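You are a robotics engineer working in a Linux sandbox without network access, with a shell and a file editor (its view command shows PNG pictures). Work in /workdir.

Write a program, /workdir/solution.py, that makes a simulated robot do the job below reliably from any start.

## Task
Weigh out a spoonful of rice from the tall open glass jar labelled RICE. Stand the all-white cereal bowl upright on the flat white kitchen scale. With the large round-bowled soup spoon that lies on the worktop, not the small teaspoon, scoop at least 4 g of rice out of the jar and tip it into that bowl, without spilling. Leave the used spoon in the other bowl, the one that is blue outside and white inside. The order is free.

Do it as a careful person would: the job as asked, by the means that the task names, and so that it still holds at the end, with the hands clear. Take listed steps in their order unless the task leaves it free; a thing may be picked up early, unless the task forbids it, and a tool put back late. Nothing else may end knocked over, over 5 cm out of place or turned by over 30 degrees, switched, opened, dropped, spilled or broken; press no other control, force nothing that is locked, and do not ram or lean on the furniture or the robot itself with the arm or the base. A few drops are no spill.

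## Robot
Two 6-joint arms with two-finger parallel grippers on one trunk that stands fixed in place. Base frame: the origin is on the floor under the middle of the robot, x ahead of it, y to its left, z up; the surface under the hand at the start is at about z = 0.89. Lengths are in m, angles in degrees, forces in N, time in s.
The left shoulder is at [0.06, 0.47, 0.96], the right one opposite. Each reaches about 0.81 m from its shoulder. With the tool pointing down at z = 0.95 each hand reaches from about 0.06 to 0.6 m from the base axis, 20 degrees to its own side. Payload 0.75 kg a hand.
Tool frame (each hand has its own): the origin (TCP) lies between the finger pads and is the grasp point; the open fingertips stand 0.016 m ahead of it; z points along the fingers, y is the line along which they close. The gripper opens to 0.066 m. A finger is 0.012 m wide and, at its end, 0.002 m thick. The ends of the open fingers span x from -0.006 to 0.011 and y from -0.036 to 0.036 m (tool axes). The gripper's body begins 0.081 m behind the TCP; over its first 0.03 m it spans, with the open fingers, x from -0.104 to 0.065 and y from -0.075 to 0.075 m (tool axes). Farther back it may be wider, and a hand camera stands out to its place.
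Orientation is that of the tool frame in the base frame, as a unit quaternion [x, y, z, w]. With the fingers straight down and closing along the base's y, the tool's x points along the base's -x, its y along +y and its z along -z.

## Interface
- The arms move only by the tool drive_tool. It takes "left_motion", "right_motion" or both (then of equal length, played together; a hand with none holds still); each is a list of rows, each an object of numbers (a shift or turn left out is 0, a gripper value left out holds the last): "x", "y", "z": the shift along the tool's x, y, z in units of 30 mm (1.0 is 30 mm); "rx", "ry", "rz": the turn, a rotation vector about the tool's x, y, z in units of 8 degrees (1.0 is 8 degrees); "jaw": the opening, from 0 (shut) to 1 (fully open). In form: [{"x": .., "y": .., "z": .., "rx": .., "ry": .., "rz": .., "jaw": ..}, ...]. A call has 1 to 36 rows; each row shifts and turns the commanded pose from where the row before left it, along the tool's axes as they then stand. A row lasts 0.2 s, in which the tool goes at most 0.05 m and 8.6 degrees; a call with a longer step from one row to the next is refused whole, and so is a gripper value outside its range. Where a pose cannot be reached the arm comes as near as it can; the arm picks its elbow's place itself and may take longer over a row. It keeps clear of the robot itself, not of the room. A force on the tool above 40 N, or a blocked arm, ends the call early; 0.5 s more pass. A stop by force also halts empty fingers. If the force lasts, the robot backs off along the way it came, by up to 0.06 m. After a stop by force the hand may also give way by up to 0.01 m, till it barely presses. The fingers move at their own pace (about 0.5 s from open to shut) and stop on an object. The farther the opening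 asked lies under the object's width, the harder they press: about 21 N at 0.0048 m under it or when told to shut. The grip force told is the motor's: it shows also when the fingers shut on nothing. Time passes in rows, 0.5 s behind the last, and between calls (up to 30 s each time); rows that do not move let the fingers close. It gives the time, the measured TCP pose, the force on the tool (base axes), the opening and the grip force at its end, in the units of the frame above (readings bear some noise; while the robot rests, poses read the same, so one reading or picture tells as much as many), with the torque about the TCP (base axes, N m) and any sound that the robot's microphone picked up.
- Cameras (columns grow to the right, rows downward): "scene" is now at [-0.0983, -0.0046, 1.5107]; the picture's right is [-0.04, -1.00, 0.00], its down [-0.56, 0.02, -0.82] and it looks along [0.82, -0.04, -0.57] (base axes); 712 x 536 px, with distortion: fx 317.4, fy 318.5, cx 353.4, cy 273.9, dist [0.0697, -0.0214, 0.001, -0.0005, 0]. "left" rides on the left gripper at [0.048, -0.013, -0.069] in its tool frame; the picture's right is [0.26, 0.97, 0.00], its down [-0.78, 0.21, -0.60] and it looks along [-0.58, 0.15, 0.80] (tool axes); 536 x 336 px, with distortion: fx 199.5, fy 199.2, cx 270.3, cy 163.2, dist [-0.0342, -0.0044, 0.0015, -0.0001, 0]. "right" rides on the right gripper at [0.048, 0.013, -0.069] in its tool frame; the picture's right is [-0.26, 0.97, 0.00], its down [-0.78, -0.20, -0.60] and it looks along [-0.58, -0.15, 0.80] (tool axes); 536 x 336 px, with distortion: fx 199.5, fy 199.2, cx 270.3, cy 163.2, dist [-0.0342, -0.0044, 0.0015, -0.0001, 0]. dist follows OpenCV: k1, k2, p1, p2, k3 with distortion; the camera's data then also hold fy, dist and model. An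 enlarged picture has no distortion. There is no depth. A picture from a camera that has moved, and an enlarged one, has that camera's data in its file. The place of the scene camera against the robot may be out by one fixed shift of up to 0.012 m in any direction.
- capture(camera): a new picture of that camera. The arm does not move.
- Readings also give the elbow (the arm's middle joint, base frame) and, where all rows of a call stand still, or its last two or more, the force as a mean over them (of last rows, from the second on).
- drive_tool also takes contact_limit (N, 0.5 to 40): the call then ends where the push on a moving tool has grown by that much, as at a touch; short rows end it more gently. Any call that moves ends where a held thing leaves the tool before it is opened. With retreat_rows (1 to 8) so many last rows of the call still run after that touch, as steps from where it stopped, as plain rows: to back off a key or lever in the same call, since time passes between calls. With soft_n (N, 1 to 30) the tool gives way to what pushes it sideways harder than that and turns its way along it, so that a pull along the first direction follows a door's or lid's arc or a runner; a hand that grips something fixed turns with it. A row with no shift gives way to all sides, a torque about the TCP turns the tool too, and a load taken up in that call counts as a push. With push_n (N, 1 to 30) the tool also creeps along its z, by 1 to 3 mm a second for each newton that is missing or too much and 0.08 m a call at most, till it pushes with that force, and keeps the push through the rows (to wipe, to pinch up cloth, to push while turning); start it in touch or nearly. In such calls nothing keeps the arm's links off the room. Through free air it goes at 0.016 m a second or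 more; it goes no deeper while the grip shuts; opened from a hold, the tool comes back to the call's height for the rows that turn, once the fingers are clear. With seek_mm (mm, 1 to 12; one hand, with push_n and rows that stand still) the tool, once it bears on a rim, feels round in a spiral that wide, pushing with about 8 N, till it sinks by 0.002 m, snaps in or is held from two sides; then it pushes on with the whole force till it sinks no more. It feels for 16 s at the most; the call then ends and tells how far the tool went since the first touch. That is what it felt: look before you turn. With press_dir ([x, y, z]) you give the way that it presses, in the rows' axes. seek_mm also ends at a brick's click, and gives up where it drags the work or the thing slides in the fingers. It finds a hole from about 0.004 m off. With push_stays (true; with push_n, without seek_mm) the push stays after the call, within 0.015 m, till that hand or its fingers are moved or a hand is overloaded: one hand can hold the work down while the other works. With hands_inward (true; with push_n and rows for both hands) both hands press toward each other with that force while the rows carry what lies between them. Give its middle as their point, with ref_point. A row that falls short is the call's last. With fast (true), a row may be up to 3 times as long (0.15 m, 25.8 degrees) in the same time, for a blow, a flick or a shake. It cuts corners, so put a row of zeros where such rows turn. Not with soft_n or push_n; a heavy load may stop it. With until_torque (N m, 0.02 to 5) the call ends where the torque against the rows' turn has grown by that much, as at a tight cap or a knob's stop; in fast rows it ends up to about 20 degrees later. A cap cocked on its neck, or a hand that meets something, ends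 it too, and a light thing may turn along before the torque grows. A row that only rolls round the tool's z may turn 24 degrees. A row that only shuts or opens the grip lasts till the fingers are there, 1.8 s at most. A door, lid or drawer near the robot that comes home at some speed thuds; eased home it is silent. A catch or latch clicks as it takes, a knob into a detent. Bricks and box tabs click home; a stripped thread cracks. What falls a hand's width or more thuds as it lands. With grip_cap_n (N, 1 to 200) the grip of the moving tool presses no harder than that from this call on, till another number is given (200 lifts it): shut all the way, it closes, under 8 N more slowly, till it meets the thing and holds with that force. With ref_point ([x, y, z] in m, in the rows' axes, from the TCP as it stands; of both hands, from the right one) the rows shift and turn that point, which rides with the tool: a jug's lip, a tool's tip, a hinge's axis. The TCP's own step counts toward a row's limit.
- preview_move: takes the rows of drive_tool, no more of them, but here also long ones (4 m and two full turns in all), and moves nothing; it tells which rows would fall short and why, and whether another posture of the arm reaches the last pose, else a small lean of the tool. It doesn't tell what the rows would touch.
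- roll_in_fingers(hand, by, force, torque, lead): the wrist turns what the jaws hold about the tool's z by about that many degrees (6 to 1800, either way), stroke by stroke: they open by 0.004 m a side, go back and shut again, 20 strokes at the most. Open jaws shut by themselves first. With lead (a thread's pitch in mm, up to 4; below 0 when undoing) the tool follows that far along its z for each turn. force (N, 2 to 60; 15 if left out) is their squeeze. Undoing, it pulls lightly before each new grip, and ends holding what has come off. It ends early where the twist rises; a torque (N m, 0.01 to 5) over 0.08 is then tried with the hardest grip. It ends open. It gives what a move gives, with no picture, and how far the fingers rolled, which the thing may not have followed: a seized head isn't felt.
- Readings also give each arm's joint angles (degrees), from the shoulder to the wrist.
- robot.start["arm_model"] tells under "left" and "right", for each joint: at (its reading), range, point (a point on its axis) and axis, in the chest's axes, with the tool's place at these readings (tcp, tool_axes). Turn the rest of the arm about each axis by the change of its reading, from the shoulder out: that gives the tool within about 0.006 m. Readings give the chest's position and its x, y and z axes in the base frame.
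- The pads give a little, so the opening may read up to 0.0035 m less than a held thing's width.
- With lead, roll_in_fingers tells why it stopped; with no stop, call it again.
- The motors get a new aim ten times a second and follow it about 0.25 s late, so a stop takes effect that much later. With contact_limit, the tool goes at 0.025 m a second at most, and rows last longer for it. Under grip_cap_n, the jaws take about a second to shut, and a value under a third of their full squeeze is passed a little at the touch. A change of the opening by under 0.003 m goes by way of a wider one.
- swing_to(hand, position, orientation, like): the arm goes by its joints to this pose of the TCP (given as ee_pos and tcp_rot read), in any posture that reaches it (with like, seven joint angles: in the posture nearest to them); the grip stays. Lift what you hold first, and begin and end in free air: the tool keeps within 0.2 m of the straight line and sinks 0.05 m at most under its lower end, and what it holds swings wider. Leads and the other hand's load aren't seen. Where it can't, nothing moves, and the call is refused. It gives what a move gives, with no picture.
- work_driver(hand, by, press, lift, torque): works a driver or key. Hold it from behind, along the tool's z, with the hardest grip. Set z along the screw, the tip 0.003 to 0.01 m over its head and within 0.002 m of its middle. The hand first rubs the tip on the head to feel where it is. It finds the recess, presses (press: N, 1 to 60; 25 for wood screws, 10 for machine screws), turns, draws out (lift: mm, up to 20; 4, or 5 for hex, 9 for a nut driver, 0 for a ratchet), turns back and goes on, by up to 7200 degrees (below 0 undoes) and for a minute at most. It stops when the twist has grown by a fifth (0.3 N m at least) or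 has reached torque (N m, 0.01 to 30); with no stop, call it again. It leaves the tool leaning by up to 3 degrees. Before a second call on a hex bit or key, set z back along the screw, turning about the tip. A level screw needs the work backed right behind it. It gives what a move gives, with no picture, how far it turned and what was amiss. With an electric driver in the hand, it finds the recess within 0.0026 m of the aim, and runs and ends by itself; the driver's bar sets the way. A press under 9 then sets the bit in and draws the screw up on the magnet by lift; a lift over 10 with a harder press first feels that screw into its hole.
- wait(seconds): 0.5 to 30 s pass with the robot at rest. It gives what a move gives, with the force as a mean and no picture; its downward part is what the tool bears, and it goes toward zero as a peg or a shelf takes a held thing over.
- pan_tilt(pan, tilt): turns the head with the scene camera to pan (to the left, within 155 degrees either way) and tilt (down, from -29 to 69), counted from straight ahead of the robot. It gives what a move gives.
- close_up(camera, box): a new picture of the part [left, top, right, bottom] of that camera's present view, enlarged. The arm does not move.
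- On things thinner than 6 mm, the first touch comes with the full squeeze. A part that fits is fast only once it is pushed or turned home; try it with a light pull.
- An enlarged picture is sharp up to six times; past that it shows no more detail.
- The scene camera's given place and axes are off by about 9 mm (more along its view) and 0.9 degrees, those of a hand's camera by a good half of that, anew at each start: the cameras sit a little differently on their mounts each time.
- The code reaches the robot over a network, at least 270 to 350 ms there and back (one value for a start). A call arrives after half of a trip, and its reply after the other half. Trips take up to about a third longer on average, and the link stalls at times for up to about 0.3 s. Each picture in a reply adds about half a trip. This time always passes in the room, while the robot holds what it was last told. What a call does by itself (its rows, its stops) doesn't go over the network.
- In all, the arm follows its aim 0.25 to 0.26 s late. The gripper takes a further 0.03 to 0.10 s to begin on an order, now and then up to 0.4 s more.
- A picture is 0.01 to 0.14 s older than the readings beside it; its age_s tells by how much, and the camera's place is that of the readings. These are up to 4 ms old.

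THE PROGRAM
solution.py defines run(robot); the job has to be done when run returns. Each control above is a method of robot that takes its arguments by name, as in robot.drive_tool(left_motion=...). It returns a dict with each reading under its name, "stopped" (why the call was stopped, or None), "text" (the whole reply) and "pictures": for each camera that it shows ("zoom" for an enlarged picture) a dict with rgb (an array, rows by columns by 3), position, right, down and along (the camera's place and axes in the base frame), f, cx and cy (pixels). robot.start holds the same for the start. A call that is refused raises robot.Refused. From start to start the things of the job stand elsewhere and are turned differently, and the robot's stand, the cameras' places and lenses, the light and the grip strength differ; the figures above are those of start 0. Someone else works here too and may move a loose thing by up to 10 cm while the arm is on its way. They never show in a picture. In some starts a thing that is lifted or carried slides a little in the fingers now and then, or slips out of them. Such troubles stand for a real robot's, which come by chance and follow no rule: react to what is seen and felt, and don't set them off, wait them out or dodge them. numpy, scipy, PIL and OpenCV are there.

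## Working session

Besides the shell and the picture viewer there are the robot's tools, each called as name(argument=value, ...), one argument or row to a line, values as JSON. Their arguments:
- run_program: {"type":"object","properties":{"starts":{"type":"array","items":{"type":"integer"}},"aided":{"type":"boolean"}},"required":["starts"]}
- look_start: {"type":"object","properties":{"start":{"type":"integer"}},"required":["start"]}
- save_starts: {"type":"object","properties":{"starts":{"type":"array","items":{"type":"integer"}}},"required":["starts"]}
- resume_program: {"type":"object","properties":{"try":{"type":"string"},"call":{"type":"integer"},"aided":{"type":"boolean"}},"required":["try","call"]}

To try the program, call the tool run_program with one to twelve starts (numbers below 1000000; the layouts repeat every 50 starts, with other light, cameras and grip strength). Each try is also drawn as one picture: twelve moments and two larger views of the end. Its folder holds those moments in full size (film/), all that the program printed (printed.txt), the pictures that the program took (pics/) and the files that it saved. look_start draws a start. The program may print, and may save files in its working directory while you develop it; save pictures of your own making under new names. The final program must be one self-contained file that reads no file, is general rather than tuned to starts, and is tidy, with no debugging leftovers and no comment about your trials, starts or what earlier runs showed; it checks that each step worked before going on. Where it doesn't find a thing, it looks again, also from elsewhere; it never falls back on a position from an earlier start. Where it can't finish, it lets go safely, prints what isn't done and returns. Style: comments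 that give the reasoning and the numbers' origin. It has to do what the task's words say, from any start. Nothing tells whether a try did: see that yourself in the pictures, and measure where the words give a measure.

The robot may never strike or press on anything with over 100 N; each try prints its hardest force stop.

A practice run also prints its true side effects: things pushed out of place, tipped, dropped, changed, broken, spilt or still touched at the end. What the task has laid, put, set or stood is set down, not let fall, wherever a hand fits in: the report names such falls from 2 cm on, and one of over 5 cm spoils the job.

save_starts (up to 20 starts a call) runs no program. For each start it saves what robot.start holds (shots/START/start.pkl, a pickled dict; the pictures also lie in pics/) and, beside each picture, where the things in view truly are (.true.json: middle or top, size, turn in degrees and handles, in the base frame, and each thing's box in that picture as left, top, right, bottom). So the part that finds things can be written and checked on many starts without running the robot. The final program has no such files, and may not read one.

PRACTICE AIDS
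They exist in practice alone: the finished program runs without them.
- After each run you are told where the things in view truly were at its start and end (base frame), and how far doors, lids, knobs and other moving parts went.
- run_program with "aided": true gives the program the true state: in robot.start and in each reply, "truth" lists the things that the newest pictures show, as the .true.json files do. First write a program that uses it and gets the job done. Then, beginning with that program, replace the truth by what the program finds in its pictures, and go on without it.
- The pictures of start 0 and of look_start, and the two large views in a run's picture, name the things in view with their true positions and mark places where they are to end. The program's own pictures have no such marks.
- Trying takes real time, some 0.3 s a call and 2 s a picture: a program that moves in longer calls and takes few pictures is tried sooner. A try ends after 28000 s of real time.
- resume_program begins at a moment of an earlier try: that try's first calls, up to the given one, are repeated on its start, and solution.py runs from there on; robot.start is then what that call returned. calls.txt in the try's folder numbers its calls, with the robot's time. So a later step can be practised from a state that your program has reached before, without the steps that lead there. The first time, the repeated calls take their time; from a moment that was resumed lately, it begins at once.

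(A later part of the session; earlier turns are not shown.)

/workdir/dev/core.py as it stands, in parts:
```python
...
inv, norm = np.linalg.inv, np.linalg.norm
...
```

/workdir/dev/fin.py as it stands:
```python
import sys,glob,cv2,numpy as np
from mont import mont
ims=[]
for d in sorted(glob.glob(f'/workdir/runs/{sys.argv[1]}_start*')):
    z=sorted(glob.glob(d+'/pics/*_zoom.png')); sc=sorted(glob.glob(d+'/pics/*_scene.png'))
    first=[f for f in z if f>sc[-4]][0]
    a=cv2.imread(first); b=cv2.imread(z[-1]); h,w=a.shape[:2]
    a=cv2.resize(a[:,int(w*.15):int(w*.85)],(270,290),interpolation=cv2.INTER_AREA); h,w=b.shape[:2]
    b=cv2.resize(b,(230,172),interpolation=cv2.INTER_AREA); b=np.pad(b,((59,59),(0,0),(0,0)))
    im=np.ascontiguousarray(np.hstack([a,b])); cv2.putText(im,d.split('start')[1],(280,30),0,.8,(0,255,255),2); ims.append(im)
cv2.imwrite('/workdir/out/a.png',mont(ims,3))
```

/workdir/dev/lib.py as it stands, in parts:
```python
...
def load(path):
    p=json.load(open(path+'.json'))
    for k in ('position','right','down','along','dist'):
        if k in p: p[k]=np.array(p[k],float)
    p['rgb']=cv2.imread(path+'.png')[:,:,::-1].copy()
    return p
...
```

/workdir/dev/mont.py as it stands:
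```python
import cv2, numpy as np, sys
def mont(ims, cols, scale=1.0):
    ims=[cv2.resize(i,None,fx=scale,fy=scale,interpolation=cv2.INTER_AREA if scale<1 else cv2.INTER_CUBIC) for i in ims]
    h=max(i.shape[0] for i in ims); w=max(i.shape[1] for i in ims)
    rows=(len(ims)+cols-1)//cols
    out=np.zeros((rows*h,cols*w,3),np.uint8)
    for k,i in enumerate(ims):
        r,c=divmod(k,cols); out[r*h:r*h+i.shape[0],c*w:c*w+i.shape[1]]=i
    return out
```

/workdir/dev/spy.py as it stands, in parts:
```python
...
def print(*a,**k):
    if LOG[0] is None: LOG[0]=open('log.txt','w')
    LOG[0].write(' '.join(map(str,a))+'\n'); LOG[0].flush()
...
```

View /workdir/out/a.png

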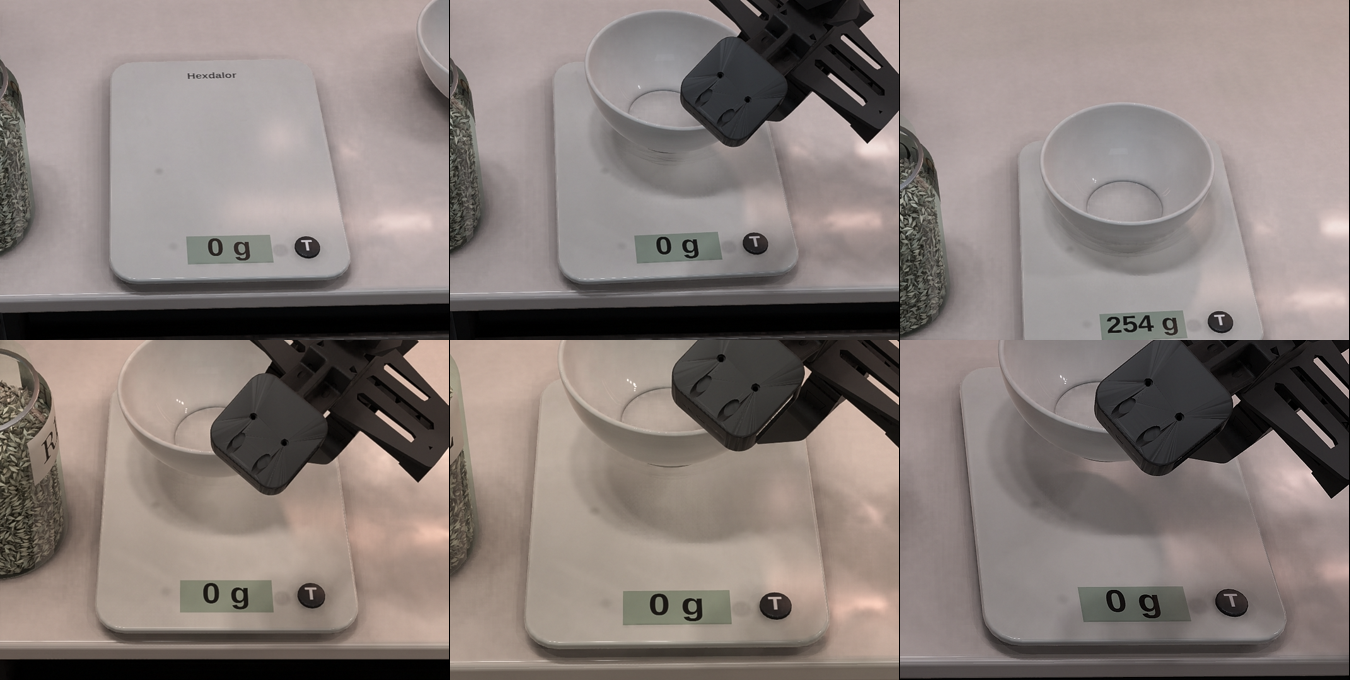

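```bash
cd /workdir/dev; cat > bb3.py <<'E'
import glob,pickle,numpy as np
np.set_printoptions(precision=1,suppress=True,linewidth=200)
D=[]
for f in sorted(glob.glob('/workdir/runs/0[3-5]*/log.pkl')):
    L=[l for l in pickle.load(open(f,'rb')) if 'stand_bowl_on_scale' in l['who']]
    g=[k for k,l in enumerate(L) if 'grip' in l['who']]
    if not g: continue
    L=L[g[-1]:]; c=[k for k,l in enumerate(L) if l['name']=='capture']
    if not c or 'truth' not in L[c[0]]['r']: continue
    z=max([t['centre'][2] for t in L[c[0]]['r']['truth'] if t['name']=='cereal bowl'])
    p=np.array([l['r']['right_ee_pos'] for l in L[:c[0]] if 'right_ee_pos' in l['r']]); p=p-p[0]
    near=p[np.linalg.norm(p[:,:2],axis=1)<.05]
    D.append([1000*(z-.939),1000*near[-1,2],1000*p[-1,2],1000*(z-.921-p[-1,2])])
D=np.array(D); print(len(D),'clear, read lift, read end, true-read'); print(np.percentile(D,[0,5,25,50,75,95,100],axis=0))
E
python3 bb3.py
```

```text
78 clear, read lift, read end, true-read
[[ 10.   32.6  32.6 -18.4]
 [ 21.9  41.9  41.5  -6.9]
 [ 28.3  43.2  47.9  -3. ]
 [ 33.   46.1  50.9  -0.1]
 [ 36.   50.2  53.    1.5]
 [ 40.2  51.1  57.5   6.8]
 [ 43.   51.9  58.6  19.4]]
```

run_program(
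  starts=[3603,3604,3606,3607,3610,3612,3615,3616,3619,3622,3625,3630],
)

```text
start 3603: the program ran to its end; ended at 244 s after 145 calls; force stops 0; side effects: none; picture: runs/065_start3603/film.png
truly, at the start (base frame, m): cereal bowl middle [0.562, -0.28, 0.921], turned -65.0 degrees; kitchen scale pan top [0.428, -0.02, 0.908], turned -90.0 degrees; soup spoon middle [0.48, 0.35, 0.899], turned -90.0 degrees; rice jar middle [0.369, 0.2, 0.969], turned -160.0 degrees; cereal bowl middle [0.611, 0.247, 0.921], turned -156.0 degrees; kitchen scale tare button middle [0.324, -0.075, 0.909], slid to -0.0 (shut 0.0, open 0.002); kitchen scale middle [0.41, -0.02, 0.899], turned -90.0 degrees
truly, at the end (base frame, m): cereal bowl middle [0.422, -0.018, 0.939], turned -35.0 degrees; kitchen scale pan top [0.428, -0.02, 0.908], turned -90.0 degrees; soup spoon middle [0.564, 0.269, 0.945], turned -24.0 degrees; rice jar middle [0.369, 0.2, 0.969], turned -160.0 degrees; cereal bowl middle [0.611, 0.247, 0.921], turned -156.0 degrees; over-door hook middle [0.327, -0.778, 0.826], turned -90.0 degrees; tea towel loop middle [0.322, -0.778, 0.797], turned -90.0 degrees
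truly, parts that move: kitchen scale tare button slides from 0 (shut) to 2 (open) mm: -0 at the start, -0 to -0 on the way, -0 at the end; cutlery drawer slides from 0 (shut) to 420 (open) mm: 0 at the start, 0 to 0 on the way, 0 at the end; cloth drawer slides from 0 (shut) to 420 (open) mm: 0 at the start, 0 to 0 on the way, 0 at the end
Looking again: the white bowl isn't where it was seen.

start 3604: the program ran to its end; ended at 240 s after 149 calls; force stops 0; side effects: none; picture: runs/065_start3604/film.png
truly, at the start (base frame, m): cereal bowl middle [0.529, -0.287, 0.921], turned 93.0 degrees; kitchen scale pan top [0.428, -0.02, 0.908], turned -90.0 degrees; soup spoon middle [0.48, 0.35, 0.899], turned -90.0 degrees; rice jar middle [0.346, 0.192, 0.969], turned 175.0 degrees; cereal bowl middle [0.603, 0.221, 0.921], turned 86.0 degrees; kitchen scale tare button middle [0.324, -0.075, 0.909], slid to -0.0 (shut 0.0, open 0.002); kitchen scale middle [0.41, -0.02, 0.899], turned -90.0 degrees; over-door hook middle [0.327, -0.778, 0.826], turned -90.0 degrees; tea towel loop middle [0.322, -0.778, 0.797], turned -90.0 degrees
truly, at the end (base frame, m): cereal bowl middle [0.415, -0.011, 0.939], turned 87.0 degrees; kitchen scale pan top [0.428, -0.02, 0.908], turned -90.0 degrees; soup spoon middle [0.558, 0.242, 0.945], turned -18.0 degrees; rice jar middle [0.346, 0.192, 0.969], turned 175.0 degrees; cereal bowl middle [0.603, 0.221, 0.921], turned 86.0 degrees; over-door hook middle [0.327, -0.778, 0.826], turned -90.0 degrees; tea towel loop middle [0.322, -0.778, 0.797], turned -90.0 degrees
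truly, parts that move: kitchen scale tare button slides from 0 (shut) to 2 (open) mm: -0 at the start, -0 to -0 on the way, -0 at the end; cutlery drawer slides from 0 (shut) to 420 (open) mm: 0 at the start, 0 to 0 on the way, 0 at the end; cloth drawer slides from 0 (shut) to 420 (open) mm: 0 at the start, 0 to 0 on the way, 0 at the end
Looking again: the spoon isn't where it was seen.

start 3606: the program ran to its end; ended at 215 s after 135 calls; force stops 0; side effects: none; picture: runs/065_start3606/film.png
truly, at the start (base frame, m): cereal bowl middle [0.547, -0.277, 0.921], turned 166.0 degrees; kitchen scale pan top [0.378, -0.02, 0.908], turned -90.0 degrees; soup spoon middle [0.395, 0.34, 0.899], turned -82.0 degrees; rice jar middle [0.356, 0.167, 0.969], turned 111.0 degrees; cereal bowl middle [0.577, 0.23, 0.921], turned -21.0 degrees; kitchen scale tare button middle [0.274, -0.075, 0.909], slid to -0.0 (shut 0.0, open 0.002); kitchen scale middle [0.36, -0.02, 0.899], turned -90.0 degrees
truly, at the end (base frame, m): cereal bowl middle [0.379, -0.019, 0.939], turned -169.0 degrees; kitchen scale pan top [0.378, -0.02, 0.908], turned -90.0 degrees; soup spoon middle [0.533, 0.252, 0.944], turned -26.0 degrees; rice jar middle [0.356, 0.167, 0.969], turned 111.0 degrees; cereal bowl middle [0.577, 0.23, 0.921], turned -21.0 degrees; over-door hook middle [0.277, -0.778, 0.826], turned -90.0 degrees; mug middle [0.61, 0.602, 0.937], turned -90.0 degrees; tea towel loop middle [0.272, -0.778, 0.797], turned -90.0 degrees; teaspoon middle [0.52, 0.85, 0.897], turned -90.0 degrees
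truly, parts that move: kitchen scale tare button slides from 0 (shut) to 2 (open) mm: -0 at the start, -0 to -0 on the way, -0 at the end; sesame mill head turns from 0 (shut) to 360 (open) degrees: -0 at the start, -0 to -0 on the way, -0 at the end; cutlery drawer slides from 0 (shut) to 420 (open) mm: 0 at the start, 0 to 0 on the way, 0 at the end; cloth drawer slides from 0 (shut) to 420 (open) mm: 0 at the start, 0 to 0 on the way, 0 at the end
Looking again: the white bowl isn't where it was seen.

start 3607: the program ran to its end; ended at 232 s after 147 calls; force stops 0; side effects: none; picture: runs/065_start3607/film.png
truly, at the start (base frame, m): cereal bowl middle [0.535, -0.266, 0.921], turned 17.0 degrees; kitchen scale pan top [0.378, 0.03, 0.908], turned -90.0 degrees; soup spoon middle [0.475, 0.386, 0.899], turned -95.0 degrees; rice jar middle [0.348, 0.26, 0.969], turned 122.0 degrees; cereal bowl middle [0.606, 0.282, 0.921], turned 4.0 degrees; kitchen scale tare button middle [0.274, -0.025, 0.909], slid to -0.0 (shut 0.0, open 0.002); kitchen scale middle [0.36, 0.03, 0.899], turned -90.0 degrees
truly, at the end (base frame, m): cereal bowl middle [0.385, 0.032, 0.939], turned 48.0 degrees; kitchen scale pan top [0.378, 0.03, 0.908], turned -90.0 degrees; soup spoon middle [0.557, 0.298, 0.945], turned -18.0 degrees; rice jar middle [0.348, 0.26, 0.969], turned 122.0 degrees; cereal bowl middle [0.606, 0.282, 0.921], turned 4.0 degrees; over-door hook middle [0.277, -0.728, 0.826], turned -90.0 degrees; tea towel loop middle [0.272, -0.728, 0.797], turned -90.0 degrees; mug middle [0.61, 0.652, 0.937], turned -90.0 degrees
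truly, parts that move: kitchen scale tare button slides from 0 (shut) to 2 (open) mm: -0 at the start, -0 to -0 on the way, -0 at the end; cutlery drawer slides from 0 (shut) to 420 (open) mm: 0 at the start, 0 to 0 on the way, 0 at the end; cloth drawer slides from 0 (shut) to 420 (open) mm: 0 at the start, 0 to 0 on the way, 0 at the end
Looking again: the spoon isn't where it was seen.

start 3610: the program ran to its end; ended at 257 s after 153 calls; force stops 0; side effects: none; picture: runs/065_start3610/film.png
truly, at the start (base frame, m): cereal bowl middle [0.517, -0.272, 0.921], turned 78.0 degrees; kitchen scale pan top [0.428, 0.03, 0.908], turned -90.0 degrees; soup spoon middle [0.515, 0.401, 0.899], turned 176.0 degrees; rice jar middle [0.394, 0.181, 0.969], turned -85.0 degrees; cereal bowl middle [0.612, 0.24, 0.921], turned -87.0 degrees; kitchen scale tare button middle [0.324, -0.025, 0.909], slid to -0.0 (shut 0.0, open 0.002); kitchen scale middle [0.41, 0.03, 0.899], turned -90.0 degrees
truly, at the end (base frame, m): cereal bowl middle [0.438, 0.037, 0.939], turned 120.0 degrees; soup spoon middle [0.564, 0.256, 0.945], turned -20.0 degrees; rice jar middle [0.394, 0.181, 0.969], turned -85.0 degrees; cereal bowl middle [0.612, 0.24, 0.921], turned -87.0 degrees; over-door hook middle [0.327, -0.728, 0.826], turned -90.0 degrees; tea towel loop middle [0.322, -0.728, 0.797], turned -90.0 degrees
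truly, parts that move: kitchen scale tare button slides from 0 (shut) to 2 (open) mm: -0 at the start, -0 to -0 on the way, -0 at the end; cutlery drawer slides from 0 (shut) to 420 (open) mm: 0 at the start, 0 to 0 on the way, 0 at the end; cloth drawer slides from 0 (shut) to 420 (open) mm: 0 at the start, 0 to 0 on the way, 0 at the end
Looking again: the white bowl isn't where it was seen.

start 3612: the program ran to its end; ended at 258 s after 145 calls; force stops 0; side effects: none; picture: runs/065_start3612/film.png
truly, at the start (base frame, m): cereal bowl middle [0.539, -0.387, 0.921], turned -126.0 degrees; kitchen scale pan top [0.428, -0.02, 0.908], turned -90.0 degrees; soup spoon middle [0.506, 0.339, 0.899], turned 171.0 degrees; rice jar middle [0.375, 0.157, 0.969], turned -105.0 degrees; cereal bowl middle [0.591, 0.22, 0.921], turned -93.0 degrees; kitchen scale tare button middle [0.324, -0.075, 0.909], slid to -0.0 (shut 0.0, open 0.002); kitchen scale middle [0.41, -0.02, 0.899], turned -90.0 degrees
truly, at the end (base frame, m): cereal bowl middle [0.433, -0.023, 0.939], turned -96.0 degrees; kitchen scale pan top [0.428, -0.02, 0.908], turned -90.0 degrees; soup spoon middle [0.544, 0.242, 0.946], turned -29.0 degrees; rice jar middle [0.375, 0.157, 0.969], turned -105.0 degrees; cereal bowl middle [0.592, 0.219, 0.921], turned -93.0 degrees; over-door hook middle [0.327, -0.778, 0.826], turned -90.0 degrees; tea towel loop middle [0.322, -0.778, 0.797], turned -90.0 degrees
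truly, parts that move: kitchen scale tare button slides from 0 (shut) to 2 (open) mm: -0 at the start, -0 to -0 on the way, -0 at the end; cutlery drawer slides from 0 (shut) to 420 (open) mm: 0 at the start, 0 to 0 on the way, 0 at the end; cloth drawer slides from 0 (shut) to 420 (open) mm: 0 at the start, 0 to 0 on the way, 0 at the end

start 3615: the program ran to its end; ended at 209 s after 125 calls; force stops 0; side effects: none; picture: runs/065_start3615/film.png
truly, at the start (base frame, m): cereal bowl middle [0.518, -0.426, 0.921], turned -110.0 degrees; kitchen scale pan top [0.428, -0.07, 0.908], turned -90.0 degrees; soup spoon middle [0.45, 0.281, 0.899], turned -76.0 degrees; rice jar middle [0.419, 0.074, 0.969], turned -180.0 degrees; cereal bowl middle [0.613, 0.159, 0.921], turned -60.0 degrees; kitchen scale tare button middle [0.324, -0.125, 0.909], slid to -0.0 (shut 0.0, open 0.002); kitchen scale middle [0.41, -0.07, 0.899], turned -90.0 degrees
truly, at the end (base frame, m): cereal bowl middle [0.423, -0.059, 0.939], turned -69.0 degrees; kitchen scale pan top [0.428, -0.07, 0.908], turned -90.0 degrees; soup spoon middle [0.567, 0.179, 0.945], turned -28.0 degrees; rice jar middle [0.419, 0.074, 0.969], turned -180.0 degrees; cereal bowl middle [0.613, 0.159, 0.921], turned -60.0 degrees; over-door hook middle [0.327, -0.828, 0.826], turned -90.0 degrees
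truly, parts that move: kitchen scale tare button slides from 0 (shut) to 2 (open) mm: -0 at the start, -0 to -0 on the way, -0 at the end; cutlery drawer slides from 0 (shut) to 420 (open) mm: 0 at the start, 0 to 0 on the way, 0 at the end; cloth drawer slides from 0 (shut) to 420 (open) mm: 0 at the start, 0 to 0 on the way, 0 at the end
Looking again: the white bowl isn't where it was seen.

start 3616: the program ran to its end; ended at 240 s after 135 calls; force stops 0; side effects: none; picture: runs/065_start3616/film.png
truly, at the start (base frame, m): cereal bowl middle [0.463, -0.241, 0.921], turned -68.0 degrees; kitchen scale pan top [0.378, -0.02, 0.908], turned -90.0 degrees; soup spoon middle [0.445, 0.351, 0.899], turned -174.0 degrees; rice jar middle [0.347, 0.174, 0.969], turned 86.0 degrees; cereal bowl middle [0.574, 0.212, 0.921], turned -115.0 degrees; kitchen scale tare button middle [0.274, -0.075, 0.909], slid to -0.0 (shut 0.0, open 0.002); kitchen scale middle [0.36, -0.02, 0.899], turned -90.0 degrees
truly, at the end (base frame, m): cereal bowl middle [0.382, -0.023, 0.939], turned -53.0 degrees; kitchen scale pan top [0.378, -0.02, 0.908], turned -90.0 degrees; soup spoon middle [0.53, 0.234, 0.945], turned -26.0 degrees; rice jar middle [0.347, 0.174, 0.969], turned 86.0 degrees; cereal bowl middle [0.574, 0.212, 0.921], turned -115.0 degrees; over-door hook middle [0.277, -0.778, 0.826], turned -90.0 degrees; mug middle [0.61, 0.602, 0.937], turned -90.0 degrees; tea towel loop middle [0.272, -0.778, 0.797], turned -90.0 degrees; teaspoon middle [0.52, 0.85, 0.897], turned -90.0 degrees
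truly, parts that move: kitchen scale tare button slides from 0 (shut) to 2 (open) mm: -0 at the start, -0 to -0 on the way, -0 at the end; cutlery drawer slides from 0 (shut) to 420 (open) mm: 0 at the start, 0 to 0 on the way, 0 at the end; cloth drawer slides from 0 (shut) to 420 (open) mm: 0 at the start, 0 to 0 on the way, 0 at the end

start 3619: the program ran to its end; ended at 245 s after 153 calls; force stops 0; side effects: none; picture: runs/065_start3619/film.png
truly, at the start (base frame, m): cereal bowl middle [0.458, -0.325, 0.921], turned 65.0 degrees; kitchen scale pan top [0.378, -0.02, 0.908], turned -90.0 degrees; soup spoon middle [0.418, 0.372, 0.899], turned -58.0 degrees; rice jar middle [0.366, 0.156, 0.969], turned 102.0 degrees; cereal bowl middle [0.6, 0.2, 0.921], turned 147.0 degrees; kitchen scale tare button middle [0.274, -0.075, 0.909], slid to -0.0 (shut 0.0, open 0.002); kitchen scale middle [0.36, -0.02, 0.899], turned -90.0 degrees
truly, at the end (base frame, m): cereal bowl middle [0.39, -0.018, 0.939], turned 110.0 degrees; kitchen scale pan top [0.378, -0.02, 0.908], turned -90.0 degrees; soup spoon middle [0.549, 0.223, 0.947], turned -23.0 degrees; rice jar middle [0.366, 0.156, 0.969], turned 102.0 degrees; cereal bowl middle [0.6, 0.2, 0.921], turned 147.0 degrees; mug middle [0.61, 0.602, 0.937], turned -90.0 degrees; teaspoon middle [0.52, 0.85, 0.897], turned -90.0 degrees
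truly, parts that move: kitchen scale tare button slides from 0 (shut) to 2 (open) mm: -0 at the start, -0 to -0 on the way, -0 at the end; cutlery drawer slides from 0 (shut) to 420 (open) mm: 0 at the start, 0 to 0 on the way, 0 at the end; cloth drawer slides from 0 (shut) to 420 (open) mm: 0 at the start, 0 to 0 on the way, 0 at the end
Looking again: the white bowl isn't where it was seen.
Looking again: the white bowl is no longer where it was.

start 3622: the program ran to its end; ended at 189 s after 111 calls; force stops 0; side effects: none; picture: runs/065_start3622/film.png
truly, at the start (base frame, m): cereal bowl middle [0.368, -0.268, 0.921], turned 90.0 degrees; kitchen scale pan top [0.378, -0.02, 0.908], turned -90.0 degrees; soup spoon middle [0.397, 0.338, 0.899], turned -76.0 degrees; rice jar middle [0.335, 0.165, 0.969], turned -112.0 degrees; cereal bowl middle [0.562, 0.22, 0.921], turned 158.0 degrees; kitchen scale tare button middle [0.274, -0.075, 0.909], slid to -0.0 (shut 0.0, open 0.002); kitchen scale middle [0.36, -0.02, 0.899], turned -90.0 degrees
truly, at the end (base frame, m): cereal bowl middle [0.38, -0.023, 0.939], turned 103.0 degrees; kitchen scale pan top [0.378, -0.02, 0.908], turned -90.0 degrees; soup spoon middle [0.514, 0.241, 0.945], turned -25.0 degrees; rice jar middle [0.335, 0.165, 0.969], turned -112.0 degrees; cereal bowl middle [0.562, 0.22, 0.921], turned 158.0 degrees; over-door hook middle [0.277, -0.778, 0.826], turned -90.0 degrees; mug middle [0.61, 0.602, 0.937], turned -90.0 degrees; tea towel loop middle [0.272, -0.778, 0.797], turned -90.0 degrees; teaspoon middle [0.52, 0.85, 0.897], turned -90.0 degrees
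truly, parts that move: kitchen scale tare button slides from 0 (shut) to 2 (open) mm: -0 at the start, -0 to -0 on the way, -0 at the end; cutlery drawer slides from 0 (shut) to 420 (open) mm: 0 at the start, 0 to 0 on the way, 0 at the end; cloth drawer slides from 0 (shut) to 420 (open) mm: 0 at the start, 0 to 0 on the way, 0 at the end

start 3625: the program ran to its end; ended at 212 s after 128 calls; force stops 0; side effects: none; picture: runs/065_start3625/film.png
truly, at the start (base frame, m): cereal bowl middle [0.561, -0.362, 0.921], turned -108.0 degrees; kitchen scale pan top [0.378, -0.02, 0.908], turned -90.0 degrees; soup spoon middle [0.412, 0.331, 0.899], turned -66.0 degrees; rice jar middle [0.346, 0.152, 0.969], turned 71.0 degrees; cereal bowl middle [0.577, 0.262, 0.921], turned 37.0 degrees; kitchen scale tare button middle [0.274, -0.075, 0.909], slid to -0.0 (shut 0.0, open 0.002); kitchen scale middle [0.36, -0.02, 0.899], turned -90.0 degrees
truly, at the end (base frame, m): cereal bowl middle [0.386, -0.015, 0.939], turned -65.0 degrees; kitchen scale pan top [0.378, -0.02, 0.908], turned -90.0 degrees; soup spoon middle [0.527, 0.277, 0.945], turned -21.0 degrees; rice jar middle [0.346, 0.152, 0.969], turned 71.0 degrees; cereal bowl middle [0.577, 0.262, 0.921], turned 36.0 degrees; over-door hook middle [0.277, -0.778, 0.826], turned -90.0 degrees; mug middle [0.61, 0.602, 0.937], turned -90.0 degrees; tea towel loop middle [0.272, -0.778, 0.797], turned -90.0 degrees; teaspoon middle [0.52, 0.85, 0.897], turned -90.0 degrees
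truly, parts that move: kitchen scale tare button slides from 0 (shut) to 2 (open) mm: -0 at the start, -0 to -0 on the way, -0 at the end; small tongs arm turns from 0 (shut) to 3 (open) degrees: -0 at the start, -0 to -0 on the way, -0 at the end; cutlery drawer slides from 0 (shut) to 420 (open) mm: 0 at the start, 0 to 0 on the way, 0 at the end; cloth drawer slides from 0 (shut) to 420 (open) mm: 0 at the start, 0 to 0 on the way, 0 at the end
Looking again: the white bowl isn't where it was seen.

start 3630: the program ran to its end; ended at 197 s after 119 calls; force stops 0; side effects: none; picture: runs/065_start3630/film.png
truly, at the start (base frame, m): cereal bowl middle [0.508, -0.259, 0.921], turned -4.0 degrees; kitchen scale pan top [0.378, -0.07, 0.908], turned -90.0 degrees; soup spoon middle [0.413, 0.284, 0.899], turned -93.0 degrees; rice jar middle [0.392, 0.124, 0.969], turned -179.0 degrees; cereal bowl middle [0.561, 0.149, 0.921], turned 75.0 degrees; kitchen scale middle [0.36, -0.07, 0.899], turned -90.0 degrees; kitchen scale tare button middle [0.274, -0.125, 0.909], slid to -0.0 (shut 0.0, open 0.002); over-door hook middle [0.277, -0.828, 0.826], turned -90.0 degrees; tea towel loop middle [0.272, -0.828, 0.797], turned -90.0 degrees
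truly, at the end (base frame, m): cereal bowl middle [0.378, -0.072, 0.939], turned 19.0 degrees; kitchen scale pan top [0.378, -0.07, 0.908], turned -90.0 degrees; soup spoon middle [0.529, 0.185, 0.944], turned -52.0 degrees; rice jar middle [0.392, 0.124, 0.969], turned -179.0 degrees; cereal bowl middle [0.561, 0.149, 0.921], turned 75.0 degrees; teaspoon middle [0.52, 0.8, 0.897], turned -90.0 degrees; mug middle [0.61, 0.552, 0.937], turned -90.0 degrees
truly, parts that move: kitchen scale tare button slides from 0 (shut) to 2 (open) mm: -0 at the start, -0 to -0 on the way, -0 at the end; cutlery drawer slides from 0 (shut) to 420 (open) mm: 0 at the start, 0 to 0 on the way, 0 at the end; cloth drawer slides from 0 (shut) to 420 (open) mm: 0 at the start, 0 to 0 on the way, 0 at the end
```

```bash
cd /workdir/dev; python3 fin.py 065
```

```text
(no output)
```

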